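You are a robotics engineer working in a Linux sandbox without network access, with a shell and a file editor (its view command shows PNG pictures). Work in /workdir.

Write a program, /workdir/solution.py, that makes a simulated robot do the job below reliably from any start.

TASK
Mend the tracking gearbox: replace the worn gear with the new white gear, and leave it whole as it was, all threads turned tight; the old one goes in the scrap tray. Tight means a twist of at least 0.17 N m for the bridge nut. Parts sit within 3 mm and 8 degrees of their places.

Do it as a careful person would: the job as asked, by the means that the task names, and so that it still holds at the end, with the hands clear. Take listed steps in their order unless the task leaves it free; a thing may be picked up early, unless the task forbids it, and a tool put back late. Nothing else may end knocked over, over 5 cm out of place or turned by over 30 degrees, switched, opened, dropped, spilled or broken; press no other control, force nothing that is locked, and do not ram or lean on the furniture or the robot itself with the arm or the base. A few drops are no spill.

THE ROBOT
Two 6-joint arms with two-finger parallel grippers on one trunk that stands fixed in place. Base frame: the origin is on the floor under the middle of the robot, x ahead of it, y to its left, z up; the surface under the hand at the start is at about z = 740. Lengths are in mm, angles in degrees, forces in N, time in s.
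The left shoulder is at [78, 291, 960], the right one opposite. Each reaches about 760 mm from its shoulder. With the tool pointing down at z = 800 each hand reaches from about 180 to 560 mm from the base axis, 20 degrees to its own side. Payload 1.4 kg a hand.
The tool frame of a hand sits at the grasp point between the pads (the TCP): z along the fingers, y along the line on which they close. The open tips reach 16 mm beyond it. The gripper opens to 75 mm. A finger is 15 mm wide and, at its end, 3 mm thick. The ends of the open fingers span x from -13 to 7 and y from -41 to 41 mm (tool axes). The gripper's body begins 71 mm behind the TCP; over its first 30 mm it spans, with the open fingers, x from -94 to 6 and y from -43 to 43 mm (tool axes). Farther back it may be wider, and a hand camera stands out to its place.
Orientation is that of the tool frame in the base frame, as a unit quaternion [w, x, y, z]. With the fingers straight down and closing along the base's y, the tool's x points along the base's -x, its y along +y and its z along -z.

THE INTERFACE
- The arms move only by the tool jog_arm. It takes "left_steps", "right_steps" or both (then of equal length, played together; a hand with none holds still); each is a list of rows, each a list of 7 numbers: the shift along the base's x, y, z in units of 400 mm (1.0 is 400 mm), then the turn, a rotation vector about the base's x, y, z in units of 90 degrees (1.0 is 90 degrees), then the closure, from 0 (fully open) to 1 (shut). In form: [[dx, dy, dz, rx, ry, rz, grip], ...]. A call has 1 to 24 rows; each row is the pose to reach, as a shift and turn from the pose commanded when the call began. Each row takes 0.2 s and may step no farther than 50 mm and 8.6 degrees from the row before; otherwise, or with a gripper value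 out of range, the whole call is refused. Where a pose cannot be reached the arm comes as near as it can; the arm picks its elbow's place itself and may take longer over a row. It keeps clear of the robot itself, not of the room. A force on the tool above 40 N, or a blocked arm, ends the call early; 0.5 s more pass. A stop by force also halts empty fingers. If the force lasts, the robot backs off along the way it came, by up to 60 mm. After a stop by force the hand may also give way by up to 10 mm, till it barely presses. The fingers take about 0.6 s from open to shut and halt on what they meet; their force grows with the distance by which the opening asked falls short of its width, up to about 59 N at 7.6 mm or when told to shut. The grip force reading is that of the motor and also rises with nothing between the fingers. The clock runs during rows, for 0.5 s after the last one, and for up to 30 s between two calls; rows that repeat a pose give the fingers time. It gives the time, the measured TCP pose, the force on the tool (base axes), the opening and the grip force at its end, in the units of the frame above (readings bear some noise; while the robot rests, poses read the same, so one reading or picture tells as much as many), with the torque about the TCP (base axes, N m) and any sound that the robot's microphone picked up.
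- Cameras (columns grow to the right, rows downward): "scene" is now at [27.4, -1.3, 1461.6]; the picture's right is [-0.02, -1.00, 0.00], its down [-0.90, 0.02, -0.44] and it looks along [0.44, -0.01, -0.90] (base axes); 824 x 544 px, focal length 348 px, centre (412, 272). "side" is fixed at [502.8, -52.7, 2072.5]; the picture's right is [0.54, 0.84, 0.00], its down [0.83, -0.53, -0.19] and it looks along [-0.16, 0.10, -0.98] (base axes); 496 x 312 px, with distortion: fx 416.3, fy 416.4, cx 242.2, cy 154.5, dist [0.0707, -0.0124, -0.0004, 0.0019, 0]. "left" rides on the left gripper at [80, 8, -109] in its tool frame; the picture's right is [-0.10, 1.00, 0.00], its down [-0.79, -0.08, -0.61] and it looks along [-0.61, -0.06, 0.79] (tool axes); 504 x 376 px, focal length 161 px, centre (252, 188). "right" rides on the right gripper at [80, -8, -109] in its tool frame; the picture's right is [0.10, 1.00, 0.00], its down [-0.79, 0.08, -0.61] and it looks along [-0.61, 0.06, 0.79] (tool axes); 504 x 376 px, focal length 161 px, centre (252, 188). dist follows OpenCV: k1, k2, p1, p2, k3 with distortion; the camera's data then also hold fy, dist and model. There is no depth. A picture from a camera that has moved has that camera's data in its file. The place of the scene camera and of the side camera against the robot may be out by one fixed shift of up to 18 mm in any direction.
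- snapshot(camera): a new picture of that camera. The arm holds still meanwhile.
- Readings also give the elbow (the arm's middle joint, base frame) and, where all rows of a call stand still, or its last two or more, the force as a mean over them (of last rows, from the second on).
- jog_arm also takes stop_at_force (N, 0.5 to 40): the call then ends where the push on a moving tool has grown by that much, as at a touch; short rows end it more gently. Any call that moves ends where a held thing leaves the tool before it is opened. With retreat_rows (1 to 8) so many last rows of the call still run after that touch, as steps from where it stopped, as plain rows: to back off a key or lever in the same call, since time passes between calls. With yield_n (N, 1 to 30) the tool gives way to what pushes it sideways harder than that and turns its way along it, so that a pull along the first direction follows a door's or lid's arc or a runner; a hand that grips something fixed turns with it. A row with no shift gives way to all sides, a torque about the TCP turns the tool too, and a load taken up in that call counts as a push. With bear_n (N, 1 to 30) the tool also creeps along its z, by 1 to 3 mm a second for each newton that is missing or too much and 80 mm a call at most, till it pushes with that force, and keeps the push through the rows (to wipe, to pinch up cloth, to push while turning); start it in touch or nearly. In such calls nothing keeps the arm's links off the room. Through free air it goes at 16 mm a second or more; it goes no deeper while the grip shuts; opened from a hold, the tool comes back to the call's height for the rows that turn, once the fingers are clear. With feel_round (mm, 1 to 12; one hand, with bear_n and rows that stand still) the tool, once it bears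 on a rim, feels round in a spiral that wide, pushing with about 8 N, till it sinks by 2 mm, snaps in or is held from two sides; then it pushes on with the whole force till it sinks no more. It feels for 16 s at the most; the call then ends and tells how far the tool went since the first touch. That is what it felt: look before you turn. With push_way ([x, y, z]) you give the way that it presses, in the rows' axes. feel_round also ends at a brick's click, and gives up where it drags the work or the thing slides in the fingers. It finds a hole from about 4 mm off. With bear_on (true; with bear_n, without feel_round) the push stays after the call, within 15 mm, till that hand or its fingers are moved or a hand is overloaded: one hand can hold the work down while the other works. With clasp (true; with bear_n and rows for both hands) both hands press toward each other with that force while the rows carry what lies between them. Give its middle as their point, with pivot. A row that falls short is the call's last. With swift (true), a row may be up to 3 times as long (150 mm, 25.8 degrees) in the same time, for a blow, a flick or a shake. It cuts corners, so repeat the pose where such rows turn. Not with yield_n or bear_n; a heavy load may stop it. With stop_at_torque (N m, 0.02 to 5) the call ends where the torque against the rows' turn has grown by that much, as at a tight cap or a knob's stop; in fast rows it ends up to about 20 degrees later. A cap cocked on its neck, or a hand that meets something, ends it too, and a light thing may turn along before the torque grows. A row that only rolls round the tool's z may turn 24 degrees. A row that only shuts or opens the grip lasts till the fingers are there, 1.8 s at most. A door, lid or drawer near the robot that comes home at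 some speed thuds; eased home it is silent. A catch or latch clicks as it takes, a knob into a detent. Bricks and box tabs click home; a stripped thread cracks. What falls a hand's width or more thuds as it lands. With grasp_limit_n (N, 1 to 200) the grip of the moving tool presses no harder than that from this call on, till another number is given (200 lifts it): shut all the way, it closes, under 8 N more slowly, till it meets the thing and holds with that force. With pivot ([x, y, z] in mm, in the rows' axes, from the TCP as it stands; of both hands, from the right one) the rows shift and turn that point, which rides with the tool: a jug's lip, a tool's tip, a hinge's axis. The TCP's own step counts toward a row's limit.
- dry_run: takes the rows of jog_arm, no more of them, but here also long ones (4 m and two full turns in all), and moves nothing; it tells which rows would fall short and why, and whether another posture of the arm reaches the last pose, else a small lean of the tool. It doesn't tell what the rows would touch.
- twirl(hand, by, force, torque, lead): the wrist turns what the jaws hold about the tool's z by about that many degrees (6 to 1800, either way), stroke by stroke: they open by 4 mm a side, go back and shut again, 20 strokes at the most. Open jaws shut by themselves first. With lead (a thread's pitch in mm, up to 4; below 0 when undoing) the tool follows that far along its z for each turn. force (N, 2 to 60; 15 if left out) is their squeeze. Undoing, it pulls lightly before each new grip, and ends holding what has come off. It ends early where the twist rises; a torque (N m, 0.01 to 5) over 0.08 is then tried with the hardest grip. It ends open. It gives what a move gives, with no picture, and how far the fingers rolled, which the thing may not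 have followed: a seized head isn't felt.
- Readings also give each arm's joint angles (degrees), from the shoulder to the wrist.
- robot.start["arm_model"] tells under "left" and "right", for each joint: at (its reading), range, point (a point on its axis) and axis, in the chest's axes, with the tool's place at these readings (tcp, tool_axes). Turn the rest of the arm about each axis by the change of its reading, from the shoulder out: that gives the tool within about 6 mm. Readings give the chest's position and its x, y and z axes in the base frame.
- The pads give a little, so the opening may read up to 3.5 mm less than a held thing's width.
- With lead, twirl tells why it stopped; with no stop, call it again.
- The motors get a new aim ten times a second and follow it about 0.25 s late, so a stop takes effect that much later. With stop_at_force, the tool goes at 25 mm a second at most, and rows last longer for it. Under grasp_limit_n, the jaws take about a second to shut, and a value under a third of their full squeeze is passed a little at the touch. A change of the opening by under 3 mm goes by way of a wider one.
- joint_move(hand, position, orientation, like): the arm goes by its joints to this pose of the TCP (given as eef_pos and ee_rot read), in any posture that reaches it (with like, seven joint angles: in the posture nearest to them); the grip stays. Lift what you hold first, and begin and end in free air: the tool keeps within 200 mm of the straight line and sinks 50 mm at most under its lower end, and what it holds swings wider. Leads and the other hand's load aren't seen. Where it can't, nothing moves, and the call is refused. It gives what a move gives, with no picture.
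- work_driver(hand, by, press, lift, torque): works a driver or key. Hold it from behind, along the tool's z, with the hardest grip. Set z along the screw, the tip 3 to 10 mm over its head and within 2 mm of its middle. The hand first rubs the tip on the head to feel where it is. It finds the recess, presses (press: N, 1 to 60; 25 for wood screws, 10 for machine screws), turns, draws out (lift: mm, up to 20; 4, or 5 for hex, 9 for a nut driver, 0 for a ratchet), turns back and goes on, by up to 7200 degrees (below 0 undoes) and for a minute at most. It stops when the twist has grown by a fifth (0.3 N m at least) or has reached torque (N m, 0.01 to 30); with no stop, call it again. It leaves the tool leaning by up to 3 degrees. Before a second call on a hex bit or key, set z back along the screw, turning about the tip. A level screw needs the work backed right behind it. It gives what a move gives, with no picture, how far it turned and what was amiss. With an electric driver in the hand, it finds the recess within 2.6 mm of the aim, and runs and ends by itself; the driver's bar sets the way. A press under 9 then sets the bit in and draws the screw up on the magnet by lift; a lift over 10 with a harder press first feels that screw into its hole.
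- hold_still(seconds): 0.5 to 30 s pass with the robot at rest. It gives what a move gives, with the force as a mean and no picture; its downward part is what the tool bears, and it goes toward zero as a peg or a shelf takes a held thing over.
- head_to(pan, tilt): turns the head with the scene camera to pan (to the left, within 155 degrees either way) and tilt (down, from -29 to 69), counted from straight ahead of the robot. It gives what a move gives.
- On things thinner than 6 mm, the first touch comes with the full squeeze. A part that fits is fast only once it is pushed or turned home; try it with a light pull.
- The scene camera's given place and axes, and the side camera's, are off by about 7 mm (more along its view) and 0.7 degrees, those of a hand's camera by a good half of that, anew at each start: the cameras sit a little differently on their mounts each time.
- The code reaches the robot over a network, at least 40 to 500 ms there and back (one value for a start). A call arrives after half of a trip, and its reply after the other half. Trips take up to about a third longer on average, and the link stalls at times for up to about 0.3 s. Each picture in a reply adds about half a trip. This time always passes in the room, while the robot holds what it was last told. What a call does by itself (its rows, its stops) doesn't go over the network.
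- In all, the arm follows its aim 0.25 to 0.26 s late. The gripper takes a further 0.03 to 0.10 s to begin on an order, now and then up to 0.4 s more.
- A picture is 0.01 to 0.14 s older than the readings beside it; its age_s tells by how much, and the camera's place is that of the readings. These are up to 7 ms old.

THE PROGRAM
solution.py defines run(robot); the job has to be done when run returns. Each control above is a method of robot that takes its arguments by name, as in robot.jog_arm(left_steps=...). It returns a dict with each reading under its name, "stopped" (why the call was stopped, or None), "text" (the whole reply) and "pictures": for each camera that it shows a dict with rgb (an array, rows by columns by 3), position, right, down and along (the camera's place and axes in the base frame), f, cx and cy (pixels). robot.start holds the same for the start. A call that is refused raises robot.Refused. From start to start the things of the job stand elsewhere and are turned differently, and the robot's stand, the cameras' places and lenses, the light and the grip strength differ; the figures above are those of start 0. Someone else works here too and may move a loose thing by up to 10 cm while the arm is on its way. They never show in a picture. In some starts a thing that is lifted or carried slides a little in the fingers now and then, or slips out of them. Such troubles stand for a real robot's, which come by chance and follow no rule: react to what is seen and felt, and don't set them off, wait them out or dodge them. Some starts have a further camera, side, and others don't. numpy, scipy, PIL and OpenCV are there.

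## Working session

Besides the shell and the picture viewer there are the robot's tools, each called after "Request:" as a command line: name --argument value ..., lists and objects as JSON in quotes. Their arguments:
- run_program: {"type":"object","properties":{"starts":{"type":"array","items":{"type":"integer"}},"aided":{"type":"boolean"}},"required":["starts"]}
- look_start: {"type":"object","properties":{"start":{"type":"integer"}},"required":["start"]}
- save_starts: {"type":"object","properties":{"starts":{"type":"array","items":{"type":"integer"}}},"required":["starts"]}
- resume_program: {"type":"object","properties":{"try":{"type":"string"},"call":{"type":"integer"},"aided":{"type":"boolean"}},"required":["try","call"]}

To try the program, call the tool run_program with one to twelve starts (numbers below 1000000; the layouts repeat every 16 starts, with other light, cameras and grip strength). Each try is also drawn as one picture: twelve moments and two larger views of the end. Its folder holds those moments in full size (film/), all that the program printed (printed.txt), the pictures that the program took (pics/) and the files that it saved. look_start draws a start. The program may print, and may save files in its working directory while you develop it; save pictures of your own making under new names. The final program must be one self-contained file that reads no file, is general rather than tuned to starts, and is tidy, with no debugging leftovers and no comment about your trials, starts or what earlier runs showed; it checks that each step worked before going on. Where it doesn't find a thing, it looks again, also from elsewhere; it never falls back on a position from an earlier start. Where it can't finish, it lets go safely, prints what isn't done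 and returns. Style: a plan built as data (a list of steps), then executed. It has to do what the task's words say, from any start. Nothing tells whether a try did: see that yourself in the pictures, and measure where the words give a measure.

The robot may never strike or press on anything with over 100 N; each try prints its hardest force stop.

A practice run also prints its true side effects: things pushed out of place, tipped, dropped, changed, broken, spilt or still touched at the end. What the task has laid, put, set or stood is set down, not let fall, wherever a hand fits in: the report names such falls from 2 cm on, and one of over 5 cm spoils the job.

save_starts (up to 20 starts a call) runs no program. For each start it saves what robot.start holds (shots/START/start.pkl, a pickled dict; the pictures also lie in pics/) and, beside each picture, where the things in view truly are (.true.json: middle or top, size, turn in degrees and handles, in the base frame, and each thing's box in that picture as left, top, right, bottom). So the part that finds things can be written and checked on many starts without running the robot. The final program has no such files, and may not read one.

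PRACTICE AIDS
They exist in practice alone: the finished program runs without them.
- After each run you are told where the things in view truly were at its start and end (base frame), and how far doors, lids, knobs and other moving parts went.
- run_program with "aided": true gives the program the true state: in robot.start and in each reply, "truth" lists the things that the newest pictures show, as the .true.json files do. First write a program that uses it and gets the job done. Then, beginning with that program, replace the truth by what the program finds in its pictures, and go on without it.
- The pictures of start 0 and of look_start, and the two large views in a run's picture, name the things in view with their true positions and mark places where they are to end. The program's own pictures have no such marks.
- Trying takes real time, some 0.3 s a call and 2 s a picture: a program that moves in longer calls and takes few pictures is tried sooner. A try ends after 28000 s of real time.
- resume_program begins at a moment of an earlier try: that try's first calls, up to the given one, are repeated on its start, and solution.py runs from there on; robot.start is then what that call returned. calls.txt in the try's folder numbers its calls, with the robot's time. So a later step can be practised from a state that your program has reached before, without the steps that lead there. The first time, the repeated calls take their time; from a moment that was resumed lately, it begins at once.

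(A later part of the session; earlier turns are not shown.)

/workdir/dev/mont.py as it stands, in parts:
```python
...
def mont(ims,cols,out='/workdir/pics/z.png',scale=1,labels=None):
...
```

View /workdir/pics/z237.png

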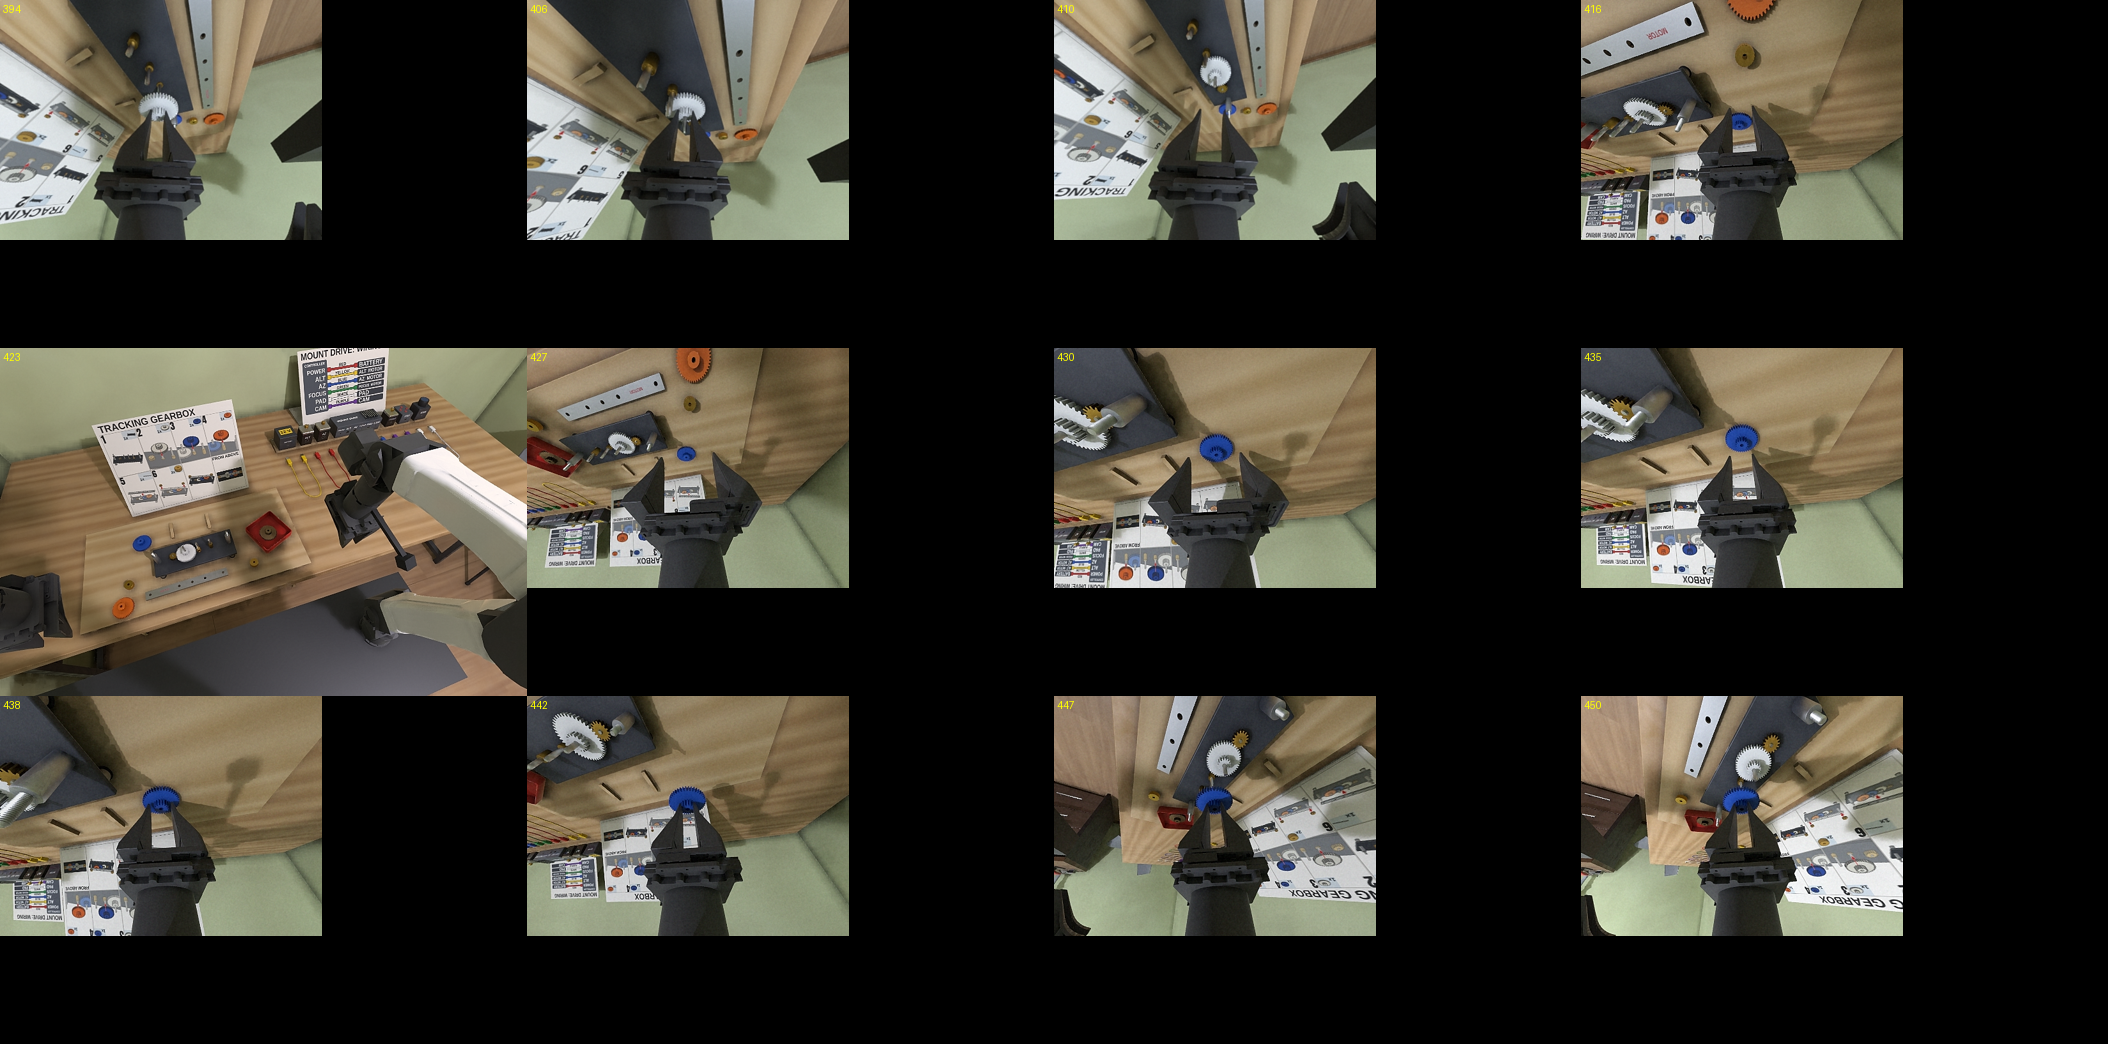

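View /workdir/pics/z240.png

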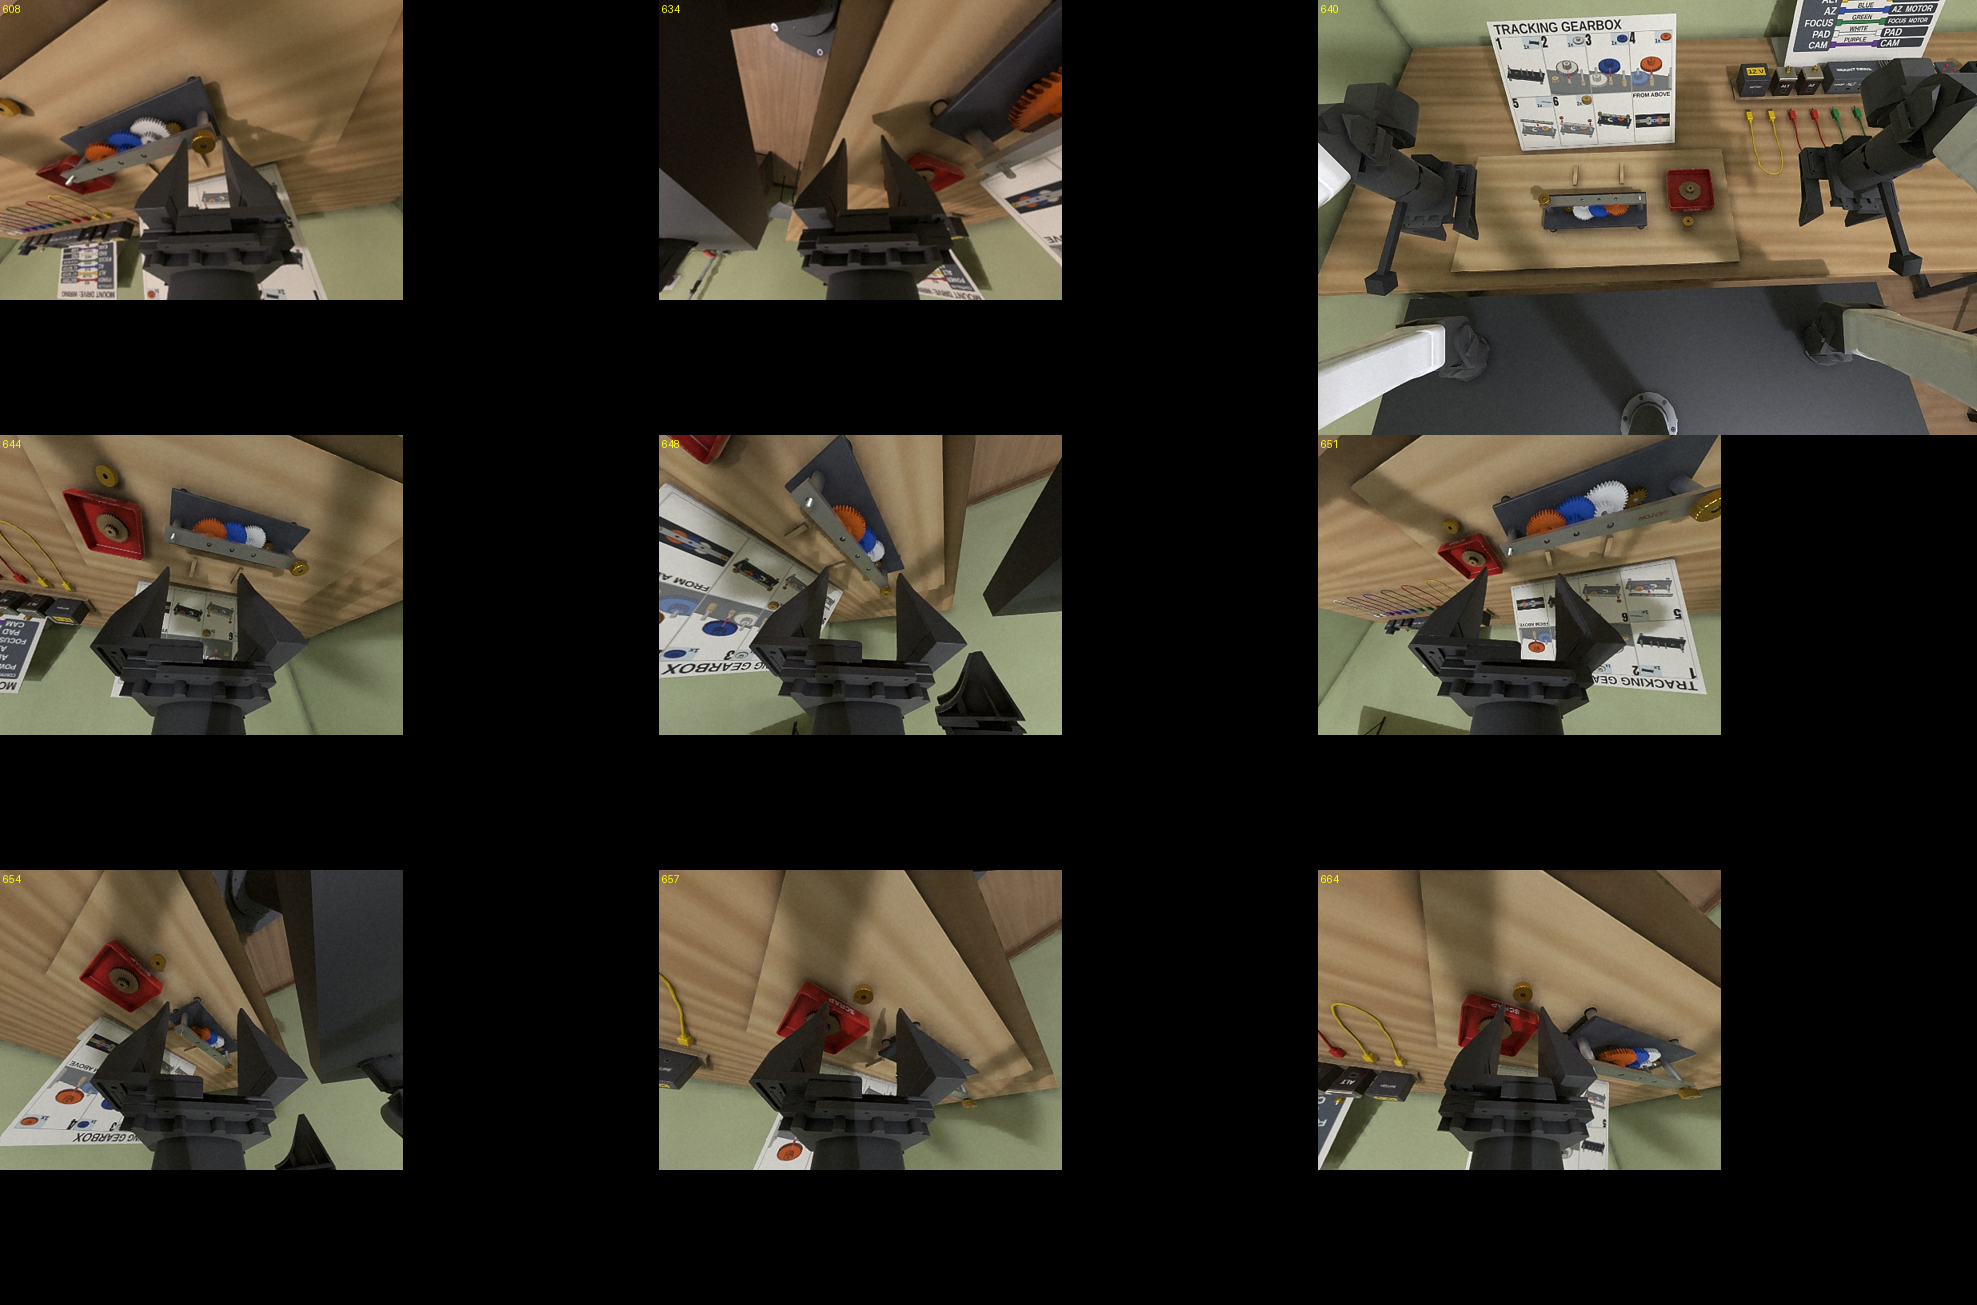

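```bash
cd /workdir; grep -rl "left the tool" runs/02[1-8]* 2>/dev/null | head; for s in 236 239; do ls runs/028_start$s/pics/*.png | xargs -n1 basename | sed 's/_\(.\).*/\1/' | tr '\n' ' '; echo; echo; done
```

```text
runs/022_start107/trace.txt
runs/022_start107/log.pkl
runs/024_start132/state_455.pkl
runs/024_start132/trace.txt
runs/024_start132/log.pkl
runs/024_start148/trace.txt
runs/024_start148/state_205.pkl
runs/024_start148/printed.txt
runs/024_start148/log.pkl
runs/024_start219/trace.txt
000l 000r 000s 000s 006s 010r 015r 019r 023r 030r 034r 038r 044r 049r 055r 061r 067r 072r 078r 083r 088r 093r 098r 105r 112r 118r 124l 129l 132l 136l 139l 143l 147l 153l 157l 162l 167l 172l 177l 182l 186l 191l 195l 200l 206l 209l 215l 219l 223l 231l 237l 244l 251r 255r 262r 265r 270r 274r 277r 284r 288r 294r 297r 304r 313r 316r 321r 326r 477r 481r 486r 491r 494r 499r 502r 506r 510r 515r 519r 528r 532r 538r 541r 545r 549r 552r 568r 573r 581r 584r 588r 592r 598r 607r 611r 616l 619l 624l 628l 635l 646l 651l 656l 659l 663l 666l 669l 682l 687l 691l 695l 698l 701l 706l 711l 715l 720l 724l 729l 733l 737l 742l 747l 753l 756l 779l 784l 803l 829r 834r 838r 841r 846r 858r 863r 868r 874r 877r 880r 883r 886r 890r 894r 898r 903r 907r 911r 916r 920r 924r 929r 933r 937r 958r 961r 980r 987r 

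000l 000r 000s 000s 006s 011r 015r 018r 024r 028r 032r 037r 043r 048r 054r 059r 065r 070r 075r 082r 087r 092r 097r 104r 108r 114r 121l 124l 128l 131l 134l 138l 141l 146l 152l 157l 161l 167l 172l 176l 181l 187l 192l 197l 203l 207l 212l 216l 222l 229l 235l 241l 247r 251r 257r 260r 265r 270r 273r 280r 283r 289r 292r 295r 303r 307r 312r 317r 324l 328l 331l 335l 339l 342l 352l 356l 362r 365r 370r 374r 377r 389r 395r 398r 403r 406r 410r 414r 417r 428r 432r 438l 441l 446l 450l 455l 475l 478l 485l 489l 492l 502l 506l 509l 512l 521l 527l 531l 538l 541l 544l 548l 553l 557l 561l 565l 570l 574l 578l 582l 586l 592l 595l 617l 621l 637l 650r 653r 658r 661r 664r 671r 675r 678r 687r 690r 693r 699r 703r 707r 712r 716r 720r 725r 730r 735r 739r 743r 747r 769r 772r 789r 797r 
```

```bash
cd /workdir; awk '{print $4}' runs/028_start236/calls.txt | sort | uniq -c; awk '{print $4}' runs/028_start239/calls.txt | sort | uniq -c; md5sum solution.py
```

```text
    173 dry_run
    243 hold_still
    364 jog_arm
    153 snapshot
      5 dry_run
    233 hold_still
    355 jog_arm
    149 snapshot
4a35e245d4de3339ba5b2c5cf90df880  solution.py
```

Request:
run_program --starts '[248,249,250,251,252,253,254,255,256,257,258,259]'

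```text
start 248: the program ran to its end; ended at 1280 s after 708 calls; force stops 0; side effects: none; picture: runs/029_start248/film.png
truly, at the start (base frame, mm): white gear middle [247.0, 8.0, 758.0], turned 121.0 degrees; blue gear middle [375.0, 146.0, 800.0], turned -86.0 degrees; orange gear middle [375.0, 109.0, 809.0], turned -86.0 degrees; bridge plate middle [375.0, 160.0, 823.0], turned -90.0 degrees; bridge nut middle [375.0, 265.0, 833.0], turned -90.0 degrees; bridge nut middle [375.0, 55.0, 833.0], turned -90.0 degrees; worn gear middle [375.0, 184.0, 791.0], turned -86.0 degrees; scrap tray top [430.0, -70.0, 753.0], turned -90.0 degrees; gearbox chassis middle [375.0, 160.0, 794.0], turned -90.0 degrees; scrap tray middle [430.0, -70.0, 761.0], turned -90.0 degrees; gearbox board middle [405.0, 160.0, 749.0], turned -90.0 degrees
truly, at the end (base frame, mm): white gear middle [375.0, 183.0, 791.0], turned 174.0 degrees; blue gear middle [375.0, 146.0, 800.0], turned -86.0 degrees; orange gear middle [374.0, 109.0, 809.0], turned -86.0 degrees; bridge plate middle [374.0, 160.0, 823.0], turned -90.0 degrees; bridge nut middle [375.0, 265.0, 833.0], turned -124.0 degrees; bridge nut middle [374.0, 55.0, 833.0], turned -88.0 degrees; worn gear middle [432.0, -73.0, 762.0], turned -111.0 degrees; scrap tray top [430.0, -70.0, 753.0], turned -90.0 degrees; gearbox chassis middle [375.0, 160.0, 794.0], turned -90.0 degrees; gearbox board middle [405.0, 160.0, 749.0], turned -90.0 degrees; scrap tray middle [430.0, -70.0, 761.0], turned -90.0 degrees; yellow lead middle [563.0, -298.0, 743.0]; red lead middle [563.0, -423.0, 743.0]
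The gearbox is mended.

start 249: the program ran to its end; ended at 1314 s after 770 calls; force stops 0; side effects: none; picture: runs/029_start249/film.png
truly, at the start (base frame, mm): white gear middle [306.0, -43.0, 758.0], turned 109.0 degrees; blue gear middle [425.0, 46.0, 800.0], turned -86.0 degrees; orange gear middle [425.0, 9.0, 809.0], turned -86.0 degrees; bridge plate middle [425.0, 60.0, 823.0], turned -90.0 degrees; bridge nut middle [425.0, 165.0, 833.0], turned -90.0 degrees; bridge nut middle [425.0, -45.0, 833.0], turned -90.0 degrees; worn gear middle [425.0, 84.0, 791.0], turned -86.0 degrees; scrap tray top [480.0, -170.0, 753.0], turned -90.0 degrees; gearbox chassis middle [425.0, 60.0, 794.0], turned -90.0 degrees; scrap tray middle [480.0, -170.0, 761.0], turned -90.0 degrees; gearbox board middle [455.0, 60.0, 749.0], turned -90.0 degrees
truly, at the end (base frame, mm): white gear middle [428.0, 84.0, 791.0], turned 149.0 degrees; blue gear middle [427.0, 47.0, 800.0], turned -87.0 degrees; orange gear middle [427.0, 9.0, 809.0], turned -85.0 degrees; bridge plate middle [428.0, 61.0, 823.0], turned -90.0 degrees; bridge nut middle [428.0, 165.0, 833.0], turned -100.0 degrees; bridge nut middle [426.0, -45.0, 833.0], turned 14.0 degrees; worn gear middle [478.0, -171.0, 762.0], turned -116.0 degrees; scrap tray top [480.0, -170.0, 753.0], turned -90.0 degrees; scrap tray middle [480.0, -170.0, 761.0], turned -90.0 degrees; gearbox chassis middle [427.0, 60.0, 794.0], turned -90.0 degrees; gearbox board middle [455.0, 60.0, 749.0], turned -90.0 degrees; yellow lead middle [613.0, -398.0, 743.0]
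The gearbox is mended.

start 250: the program ran to its end; ended at 875 s after 499 calls; force stops 0; side effects: none; picture: runs/029_start250/film.png
truly, at the start (base frame, mm): white gear middle [369.0, 103.0, 758.0], turned 28.0 degrees; blue gear middle [475.0, -3.0, 800.0], turned -86.0 degrees; orange gear middle [475.0, -41.0, 809.0], turned -86.0 degrees; bridge plate middle [475.0, 10.0, 823.0], turned -90.0 degrees; bridge nut middle [475.0, 115.0, 833.0], turned -90.0 degrees; bridge nut middle [475.0, -95.0, 833.0], turned -90.0 degrees; worn gear middle [475.0, 34.0, 791.0], turned -86.0 degrees; scrap tray top [530.0, -220.0, 753.0], turned -90.0 degrees; gearbox chassis middle [475.0, 10.0, 794.0], turned -90.0 degrees; gearbox board middle [505.0, 10.0, 749.0], turned -90.0 degrees; scrap tray middle [530.0, -220.0, 761.0], turned -90.0 degrees
truly, at the end (base frame, mm): white gear middle [476.0, 34.0, 791.0], turned 11.0 degrees; blue gear middle [476.0, -4.0, 800.0], turned -84.0 degrees; orange gear middle [477.0, -41.0, 809.0], turned -87.0 degrees; bridge plate middle [410.0, 11.0, 752.0], turned -90.0 degrees; bridge nut middle [391.0, 170.0, 756.0], turned -1.0 degrees; bridge nut middle [432.0, -191.0, 756.0], turned -18.0 degrees; worn gear middle [527.0, -219.0, 762.0], turned -82.0 degrees; scrap tray top [530.0, -220.0, 753.0], turned -90.0 degrees; scrap tray middle [530.0, -220.0, 761.0], turned -90.0 degrees; gearbox chassis middle [476.0, 10.0, 794.0], turned -90.0 degrees
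Could not put the plate back: the plate cannot be moved to a free spot.
Not done: put the plate back; put the left nut on; screw the left nut tight; put the right nut on; screw the right nut tight; see that the worn gear is still in the tray; take the hands clear.

start 251: the program ran to its end; ended at 1617 s after 832 calls; force stops 0; side effects: none; picture: runs/029_start251/film.png
truly, at the start (base frame, mm): white gear middle [392.0, -71.0, 757.0], turned -90.0 degrees; blue gear middle [525.0, 47.0, 800.0], turned -86.0 degrees; orange gear middle [525.0, 9.0, 809.0], turned -86.0 degrees; bridge plate middle [525.0, 60.0, 823.0], turned -90.0 degrees; bridge nut middle [525.0, 165.0, 833.0], turned -90.0 degrees; bridge nut middle [525.0, -45.0, 833.0], turned -90.0 degrees; worn gear middle [525.0, 84.0, 791.0], turned -86.0 degrees; scrap tray top [545.0, -153.0, 753.0], turned 148.0 degrees; scrap tray middle [545.0, -153.0, 761.0], turned 148.0 degrees; gearbox chassis middle [525.0, 60.0, 794.0], turned -90.0 degrees; gearbox board middle [555.0, 60.0, 749.0], turned -90.0 degrees
truly, at the end (base frame, mm): white gear middle [528.0, 84.0, 791.0], turned -72.0 degrees; blue gear middle [527.0, 47.0, 800.0], turned -87.0 degrees; orange gear middle [527.0, 10.0, 809.0], turned -86.0 degrees; bridge plate middle [528.0, 61.0, 823.0], turned -90.0 degrees; bridge nut middle [528.0, 166.0, 833.0], turned -56.0 degrees; bridge nut middle [527.0, -44.0, 833.0], turned -58.0 degrees; worn gear middle [550.0, -153.0, 762.0], turned -93.0 degrees; scrap tray top [545.0, -153.0, 753.0], turned 148.0 degrees; scrap tray middle [545.0, -153.0, 761.0], turned 148.0 degrees; gearbox chassis middle [527.0, 61.0, 794.0], turned -90.0 degrees
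The gearbox is mended.

start 252: the program ran to its end; ended at 1497 s after 1153 calls; force stops 0; side effects: none; picture: runs/029_start252/film.png
truly, at the start (base frame, mm): white gear middle [242.0, -35.0, 757.0], turned 159.0 degrees; blue gear middle [375.0, -3.0, 800.0], turned -86.0 degrees; orange gear middle [375.0, -41.0, 809.0], turned -86.0 degrees; bridge plate middle [375.0, 10.0, 823.0], turned -90.0 degrees; bridge nut middle [375.0, 115.0, 833.0], turned -90.0 degrees; bridge nut middle [375.0, -95.0, 833.0], turned -90.0 degrees; worn gear middle [375.0, 34.0, 791.0], turned -86.0 degrees; scrap tray top [320.0, -253.0, 753.0], turned -158.0 degrees; gearbox chassis middle [375.0, 10.0, 794.0], turned -90.0 degrees; scrap tray middle [320.0, -253.0, 761.0], turned -158.0 degrees; gearbox board middle [405.0, 10.0, 749.0], turned -90.0 degrees; gearbox leaflet middle [691.0, -14.0, 873.0], turned -93.0 degrees
truly, at the end (base frame, mm): white gear middle [376.0, 34.0, 791.0], turned -148.0 degrees; blue gear middle [376.0, -3.0, 800.0], turned -65.0 degrees; orange gear middle [376.0, -41.0, 809.0], turned -87.0 degrees; bridge plate middle [376.0, 10.0, 823.0], turned -90.0 degrees; bridge nut middle [376.0, 115.0, 833.0], turned -97.0 degrees; bridge nut middle [376.0, -95.0, 833.0], turned 28.0 degrees; worn gear middle [319.0, -254.0, 762.0], turned -125.0 degrees; scrap tray top [321.0, -253.0, 753.0], turned -158.0 degrees; scrap tray middle [321.0, -253.0, 761.0], turned -158.0 degrees; gearbox chassis middle [376.0, 10.0, 794.0], turned -90.0 degrees; gearbox board middle [405.0, 10.0, 749.0], turned -90.0 degrees; yellow lead middle [563.0, -448.0, 743.0]
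The gearbox is mended.

start 253: the program ran to its end; ended at 1519 s after 933 calls; force stops 0; side effects: none; picture: runs/029_start253/film.png
truly, at the start (base frame, mm): white gear middle [289.0, -34.0, 756.0], turned -99.0 degrees; blue gear middle [425.0, 46.0, 800.0], turned -86.0 degrees; orange gear middle [425.0, 9.0, 809.0], turned -86.0 degrees; bridge plate middle [425.0, 60.0, 823.0], turned -90.0 degrees; bridge nut middle [425.0, 165.0, 833.0], turned -90.0 degrees; bridge nut middle [425.0, -45.0, 833.0], turned -90.0 degrees; worn gear middle [425.0, 84.0, 791.0], turned -86.0 degrees; scrap tray top [434.0, -178.0, 753.0], turned 23.0 degrees; gearbox chassis middle [425.0, 60.0, 794.0], turned -90.0 degrees; scrap tray middle [434.0, -178.0, 761.0], turned 23.0 degrees; gearbox board middle [455.0, 60.0, 749.0], turned -90.0 degrees
truly, at the end (base frame, mm): white gear middle [427.0, 84.0, 791.0], turned -150.0 degrees; blue gear middle [427.0, 47.0, 800.0], turned -85.0 degrees; orange gear middle [427.0, 9.0, 809.0], turned -84.0 degrees; bridge plate middle [428.0, 61.0, 823.0], turned -90.0 degrees; bridge nut middle [427.0, 165.0, 833.0], turned -97.0 degrees; bridge nut middle [427.0, -45.0, 833.0], turned 20.0 degrees; worn gear middle [435.0, -178.0, 762.0], turned -114.0 degrees; scrap tray top [434.0, -178.0, 753.0], turned 23.0 degrees; scrap tray middle [434.0, -178.0, 761.0], turned 23.0 degrees; gearbox chassis middle [427.0, 60.0, 794.0], turned -90.0 degrees; gearbox board middle [455.0, 60.0, 749.0], turned -90.0 degrees; yellow lead middle [613.0, -398.0, 743.0]
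The gearbox is mended.

start 254: the program ran to its end; ended at 1579 s after 809 calls; force stops 0; side effects: none; picture: runs/029_start254/film.png
truly, at the start (base frame, mm): white gear middle [333.0, 252.0, 758.0], turned 174.0 degrees; blue gear middle [425.0, 97.0, 800.0], turned -86.0 degrees; orange gear middle [425.0, 59.0, 809.0], turned -86.0 degrees; bridge plate middle [425.0, 110.0, 823.0], turned -90.0 degrees; bridge nut middle [425.0, 215.0, 833.0], turned -90.0 degrees; bridge nut middle [425.0, 5.0, 833.0], turned -90.0 degrees; worn gear middle [425.0, 134.0, 791.0], turned -86.0 degrees; scrap tray top [399.0, -126.0, 753.0], turned 79.0 degrees; gearbox chassis middle [425.0, 110.0, 794.0], turned -90.0 degrees; scrap tray middle [399.0, -126.0, 761.0], turned 79.0 degrees; gearbox board middle [455.0, 110.0, 749.0], turned -90.0 degrees
truly, at the end (base frame, mm): white gear middle [427.0, 134.0, 791.0], turned 159.0 degrees; blue gear middle [428.0, 97.0, 800.0], turned -91.0 degrees; orange gear middle [428.0, 59.0, 809.0], turned -85.0 degrees; bridge plate middle [428.0, 109.0, 823.0], turned -89.0 degrees; bridge nut middle [426.0, 215.0, 833.0], turned -117.0 degrees; bridge nut middle [428.0, 5.0, 833.0], turned -67.0 degrees; worn gear middle [403.0, -129.0, 762.0], turned -114.0 degrees; scrap tray top [400.0, -126.0, 753.0], turned 79.0 degrees; scrap tray middle [400.0, -126.0, 761.0], turned 79.0 degrees; gearbox chassis middle [427.0, 110.0, 794.0], turned -89.0 degrees; gearbox board middle [455.0, 110.0, 749.0], turned -90.0 degrees; yellow lead middle [613.0, -348.0, 743.0]
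The gearbox is mended.

start 255: the program ran to its end; ended at 1593 s after 752 calls; force stops 0; side effects: none; picture: runs/029_start255/film.png
truly, at the start (base frame, mm): white gear middle [320.0, -20.0, 758.0], turned 135.0 degrees; blue gear middle [425.0, -4.0, 800.0], turned -86.0 degrees; orange gear middle [425.0, -41.0, 809.0], turned -86.0 degrees; bridge plate middle [425.0, 10.0, 823.0], turned -90.0 degrees; bridge nut middle [425.0, 115.0, 833.0], turned -90.0 degrees; bridge nut middle [425.0, -95.0, 833.0], turned -90.0 degrees; worn gear middle [425.0, 34.0, 791.0], turned -86.0 degrees; scrap tray top [398.0, -214.0, 753.0], turned 157.0 degrees; scrap tray middle [398.0, -214.0, 761.0], turned 157.0 degrees; gearbox chassis middle [425.0, 10.0, 794.0], turned -90.0 degrees; gearbox board middle [455.0, 10.0, 749.0], turned -90.0 degrees
truly, at the end (base frame, mm): white gear middle [428.0, 34.0, 791.0], turned 136.0 degrees; blue gear middle [428.0, -3.0, 800.0], turned -82.0 degrees; orange gear middle [427.0, -41.0, 809.0], turned -87.0 degrees; bridge plate middle [428.0, 9.0, 823.0], turned -90.0 degrees; bridge nut middle [428.0, 115.0, 833.0], turned -93.0 degrees; bridge nut middle [427.0, -95.0, 833.0], turned 25.0 degrees; worn gear middle [400.0, -214.0, 762.0], turned -113.0 degrees; scrap tray top [398.0, -214.0, 753.0], turned 157.0 degrees; scrap tray middle [398.0, -214.0, 761.0], turned 157.0 degrees; gearbox chassis middle [427.0, 10.0, 794.0], turned -90.0 degrees; gearbox board middle [456.0, 10.0, 749.0], turned -90.0 degrees
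The gearbox is mended.

start 256: the program ran to its end; ended at 1307 s after 728 calls; force stops 0; side effects: none; picture: runs/029_start256/film.png
truly, at the start (base frame, mm): white gear middle [291.0, -122.0, 758.0], turned 78.0 degrees; blue gear middle [375.0, 97.0, 800.0], turned -86.0 degrees; orange gear middle [375.0, 59.0, 809.0], turned -86.0 degrees; bridge plate middle [375.0, 110.0, 823.0], turned -90.0 degrees; bridge nut middle [375.0, 215.0, 833.0], turned -90.0 degrees; bridge nut middle [375.0, 5.0, 833.0], turned -90.0 degrees; worn gear middle [375.0, 134.0, 791.0], turned -86.0 degrees; scrap tray top [430.0, -120.0, 753.0], turned -90.0 degrees; gearbox chassis middle [375.0, 110.0, 794.0], turned -90.0 degrees; gearbox board middle [405.0, 110.0, 749.0], turned -90.0 degrees; scrap tray middle [430.0, -120.0, 761.0], turned -90.0 degrees; gearbox leaflet middle [685.0, 118.0, 873.0], turned -89.0 degrees
truly, at the end (base frame, mm): white gear middle [376.0, 134.0, 791.0], turned 111.0 degrees; blue gear middle [376.0, 96.0, 800.0], turned -85.0 degrees; orange gear middle [376.0, 59.0, 809.0], turned -86.0 degrees; bridge plate middle [376.0, 110.0, 823.0], turned -90.0 degrees; bridge nut middle [376.0, 215.0, 833.0], turned -123.0 degrees; bridge nut middle [376.0, 5.0, 833.0], turned -88.0 degrees; worn gear middle [432.0, -121.0, 762.0], turned -108.0 degrees; scrap tray top [430.0, -120.0, 753.0], turned -90.0 degrees; gearbox chassis middle [376.0, 110.0, 794.0], turned -90.0 degrees; gearbox board middle [405.0, 110.0, 749.0], turned -90.0 degrees; scrap tray middle [430.0, -120.0, 761.0], turned -90.0 degrees; yellow lead middle [563.0, -348.0, 743.0]; red lead middle [563.0, -473.0, 743.0]
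The gearbox is mended.

start 257: the program ran to its end; ended at 1243 s after 762 calls; force stops 0; side effects: none; picture: runs/029_start257/film.png
truly, at the start (base frame, mm): white gear middle [324.0, -226.0, 758.0], turned 58.0 degrees; blue gear middle [425.0, -54.0, 800.0], turned -86.0 degrees; orange gear middle [425.0, -91.0, 809.0], turned -86.0 degrees; bridge plate middle [425.0, -40.0, 823.0], turned -90.0 degrees; bridge nut middle [425.0, 65.0, 833.0], turned -90.0 degrees; bridge nut middle [425.0, -145.0, 833.0], turned -90.0 degrees; worn gear middle [425.0, -16.0, 791.0], turned -86.0 degrees; scrap tray top [480.0, -270.0, 753.0], turned -90.0 degrees; scrap tray middle [480.0, -270.0, 761.0], turned -90.0 degrees; gearbox chassis middle [425.0, -40.0, 794.0], turned -90.0 degrees; gearbox board middle [455.0, -40.0, 749.0], turned -90.0 degrees
truly, at the end (base frame, mm): white gear middle [427.0, -16.0, 791.0], turned 80.0 degrees; blue gear middle [427.0, -53.0, 800.0], turned -86.0 degrees; orange gear middle [427.0, -91.0, 809.0], turned -85.0 degrees; bridge plate middle [427.0, -40.0, 823.0], turned -90.0 degrees; bridge nut middle [427.0, 65.0, 833.0], turned -106.0 degrees; bridge nut middle [427.0, -145.0, 833.0], turned 27.0 degrees; worn gear middle [478.0, -268.0, 762.0], turned -119.0 degrees; scrap tray top [480.0, -270.0, 753.0], turned -90.0 degrees; scrap tray middle [480.0, -270.0, 761.0], turned -90.0 degrees; gearbox chassis middle [427.0, -40.0, 794.0], turned -90.0 degrees; gearbox board middle [455.0, -40.0, 749.0], turned -90.0 degrees
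The gearbox is mended.

start 258: the program ran to its end; ended at 1347 s after 737 calls; force stops 0; side effects: none; picture: runs/029_start258/film.png
truly, at the start (base frame, mm): white gear middle [425.0, -208.0, 758.0], turned -56.0 degrees; blue gear middle [475.0, -3.0, 800.0], turned -86.0 degrees; orange gear middle [475.0, -41.0, 809.0], turned -86.0 degrees; bridge plate middle [475.0, 10.0, 823.0], turned -90.0 degrees; bridge nut middle [475.0, 115.0, 833.0], turned -90.0 degrees; bridge nut middle [475.0, -95.0, 833.0], turned -90.0 degrees; worn gear middle [475.0, 34.0, 791.0], turned -86.0 degrees; scrap tray top [530.0, -220.0, 753.0], turned -90.0 degrees; gearbox chassis middle [475.0, 10.0, 794.0], turned -90.0 degrees; scrap tray middle [530.0, -220.0, 761.0], turned -90.0 degrees; gearbox board middle [505.0, 10.0, 749.0], turned -90.0 degrees
truly, at the end (base frame, mm): white gear middle [479.0, 34.0, 791.0], turned -64.0 degrees; blue gear middle [479.0, -3.0, 800.0], turned -86.0 degrees; orange gear middle [479.0, -41.0, 809.0], turned -86.0 degrees; bridge plate middle [479.0, 10.0, 823.0], turned -90.0 degrees; bridge nut middle [479.0, 115.0, 833.0], turned -99.0 degrees; bridge nut middle [478.0, -95.0, 833.0], turned 31.0 degrees; worn gear middle [530.0, -220.0, 762.0], turned -84.0 degrees; scrap tray top [530.0, -220.0, 753.0], turned -90.0 degrees; scrap tray middle [530.0, -220.0, 761.0], turned -90.0 degrees; gearbox chassis middle [479.0, 10.0, 794.0], turned -90.0 degrees
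The gearbox is mended.

start 259: the program ran to its end; ended at 2041 s after 1001 calls; force stops 0; side effects: none; picture: runs/029_start259/film.png
truly, at the start (base frame, mm): white gear middle [390.0, 133.0, 757.0], turned 74.0 degrees; blue gear middle [525.0, 97.0, 800.0], turned -86.0 degrees; orange gear middle [525.0, 59.0, 809.0], turned -86.0 degrees; bridge plate middle [525.0, 110.0, 823.0], turned -90.0 degrees; bridge nut middle [525.0, 215.0, 833.0], turned -90.0 degrees; bridge nut middle [525.0, 5.0, 833.0], turned -90.0 degrees; worn gear middle [525.0, 134.0, 791.0], turned -86.0 degrees; scrap tray top [478.0, -175.0, 753.0], turned -97.0 degrees; gearbox chassis middle [525.0, 110.0, 794.0], turned -90.0 degrees; scrap tray middle [478.0, -175.0, 761.0], turned -97.0 degrees; gearbox board middle [555.0, 110.0, 749.0], turned -90.0 degrees
truly, at the end (base frame, mm): white gear middle [525.0, 135.0, 791.0], turned 82.0 degrees; blue gear middle [523.0, 97.0, 800.0], turned -89.0 degrees; orange gear middle [522.0, 60.0, 809.0], turned -87.0 degrees; bridge plate middle [523.0, 111.0, 823.0], turned -92.0 degrees; bridge nut middle [527.0, 216.0, 833.0], turned -116.0 degrees; bridge nut middle [520.0, 6.0, 833.0], turned -123.0 degrees; worn gear middle [478.0, -175.0, 762.0], turned -115.0 degrees; scrap tray top [479.0, -175.0, 753.0], turned -97.0 degrees; scrap tray middle [479.0, -175.0, 761.0], turned -97.0 degrees; gearbox chassis middle [524.0, 111.0, 794.0], turned -92.0 degrees; gearbox board middle [556.0, 110.0, 749.0], turned -90.0 degrees
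The gearbox is mended.
```

```bash
cd /workdir; for d in runs/029_start*; do echo "$(basename $d) extra scene pics: [$(ls $d/pics/*_scene.png | xargs -n1 basename | cut -d_ -f1 | sort -n | tail -n +3 | tr '\n' ' ')] dry $(grep -c dry_run $d/calls.txt)"; done; ls runs/029_start250/pics/*.png | xargs -n1 basename | sed 's/_\(.\).*/\1/' | tr '\n' ' ' | cut -c200-; grep -n snapshot runs/029_start250/calls.txt | tail -30 | cut -d: -f2 | cut -d' ' -f1 | tr '\n' ' '
```

```text
029_start248 extra scene pics: [] dry 28
029_start249 extra scene pics: [674 ] dry 7
029_start250 extra scene pics: [237 454 468 481 494 509 522 535 ] dry 0
029_start251 extra scene pics: [] dry 0
029_start252 extra scene pics: [524 753 ] dry 332
029_start253 extra scene pics: [237 517 643 ] dry 41
029_start254 extra scene pics: [399 ] dry 7
029_start255 extra scene pics: [345 ] dry 2
029_start256 extra scene pics: [] dry 20
029_start257 extra scene pics: [] dry 6
029_start258 extra scene pics: [] dry 0
029_start259 extra scene pics: [] dry 0
 180l 185l 190l 196l 202l 205l 211l 215l 221l 228l 237s 241l 244l 252r 256r 263r 269r 274r 281l 284l 293l 297l 302l 309r 317r 325r 330r 337r 342r 347l 350l 354l 358l 361l 371l 375l 378l 384l 388l 391l 394l 401l 406l 411r 418r 423r 426r 430r 445r 449r 454s 458l 462l 468s 471l 474l 481s 484l 487l 494s 498l 502l 509s 513l 516l 522s 526l 529l 535s 538l 541l 
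357 361 366 373 378 381 384 399 403 407 411 415 421 424 427 434 437 440 447 451 455 462 466 469 475 479 482 488 491 494 
```

View /workdir/runs/029_start250/film.png

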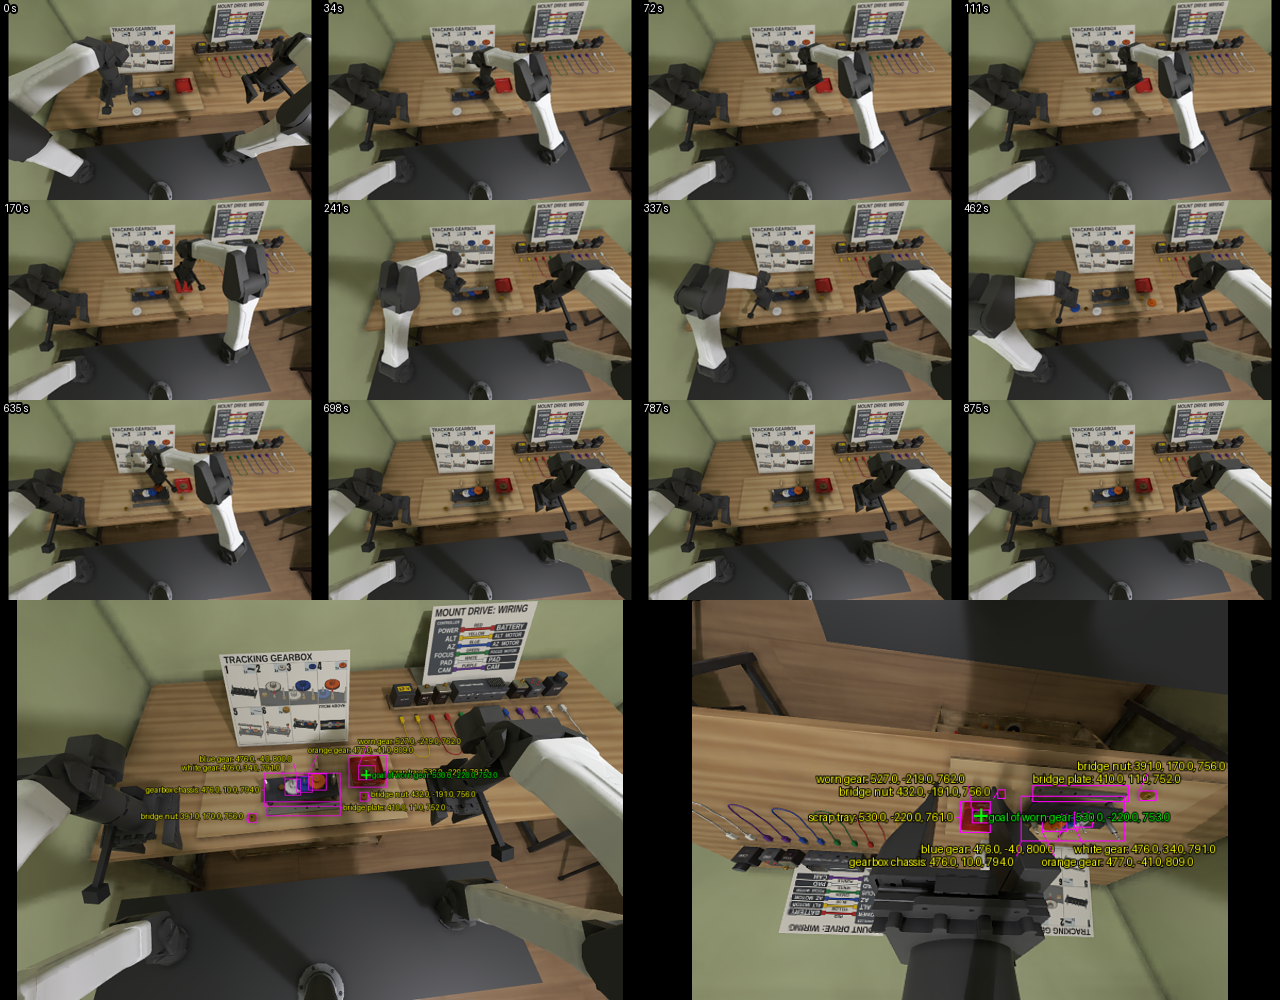

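```bash
cd /workdir/dev; python3 - <<'E'
import glob
from PIL import Image
from mont import mont
def sheet(run,ns,out,c=4):
    ims=[Image.open(glob.glob(f'/workdir/runs/{run}/pics/{n:03d}_*.png')[0]).convert('RGB') for n in ns]
    ims=[im if im.width<600 else im.crop((212,130,612,428)).resize((504,376),Image.BICUBIC) for im in ims]
    mont(ims,c,out,0.8,labels=ns)
sheet('029_start250',[211,215,221,228,237,241,244,252,454,458,462,471],'/workdir/pics/z250.png')
E
sed -n 196,226p ../runs/029_start250/calls.txt | tr '\n' ';'
```

```text
196 366.8 s jog_arm;197 368.0 s jog_arm;198 371.2 s jog_arm;199 372.2 s hold_still;200 373.3 s hold_still;201 373.3 s snapshot;202 378.0 s jog_arm;203 379.0 s hold_still;204 380.1 s hold_still;205 380.1 s snapshot;206 386.9 s jog_arm;207 387.9 s hold_still;208 388.0 s snapshot;209 394.5 s jog_arm;210 395.5 s hold_still;211 398.7 s jog_arm;212 399.8 s hold_still;213 403.1 s jog_arm;214 404.2 s hold_still;215 404.3 s snapshot;216 406.1 s jog_arm;217 407.1 s hold_still;218 408.2 s hold_still;219 408.2 s snapshot;220 409.3 s jog_arm;221 410.9 s jog_arm;222 412.8 s jog_arm;223 414.5 s jog_arm;224 415.6 s hold_still;225 415.6 s snapshot;226 416.6 s jog_arm;
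```

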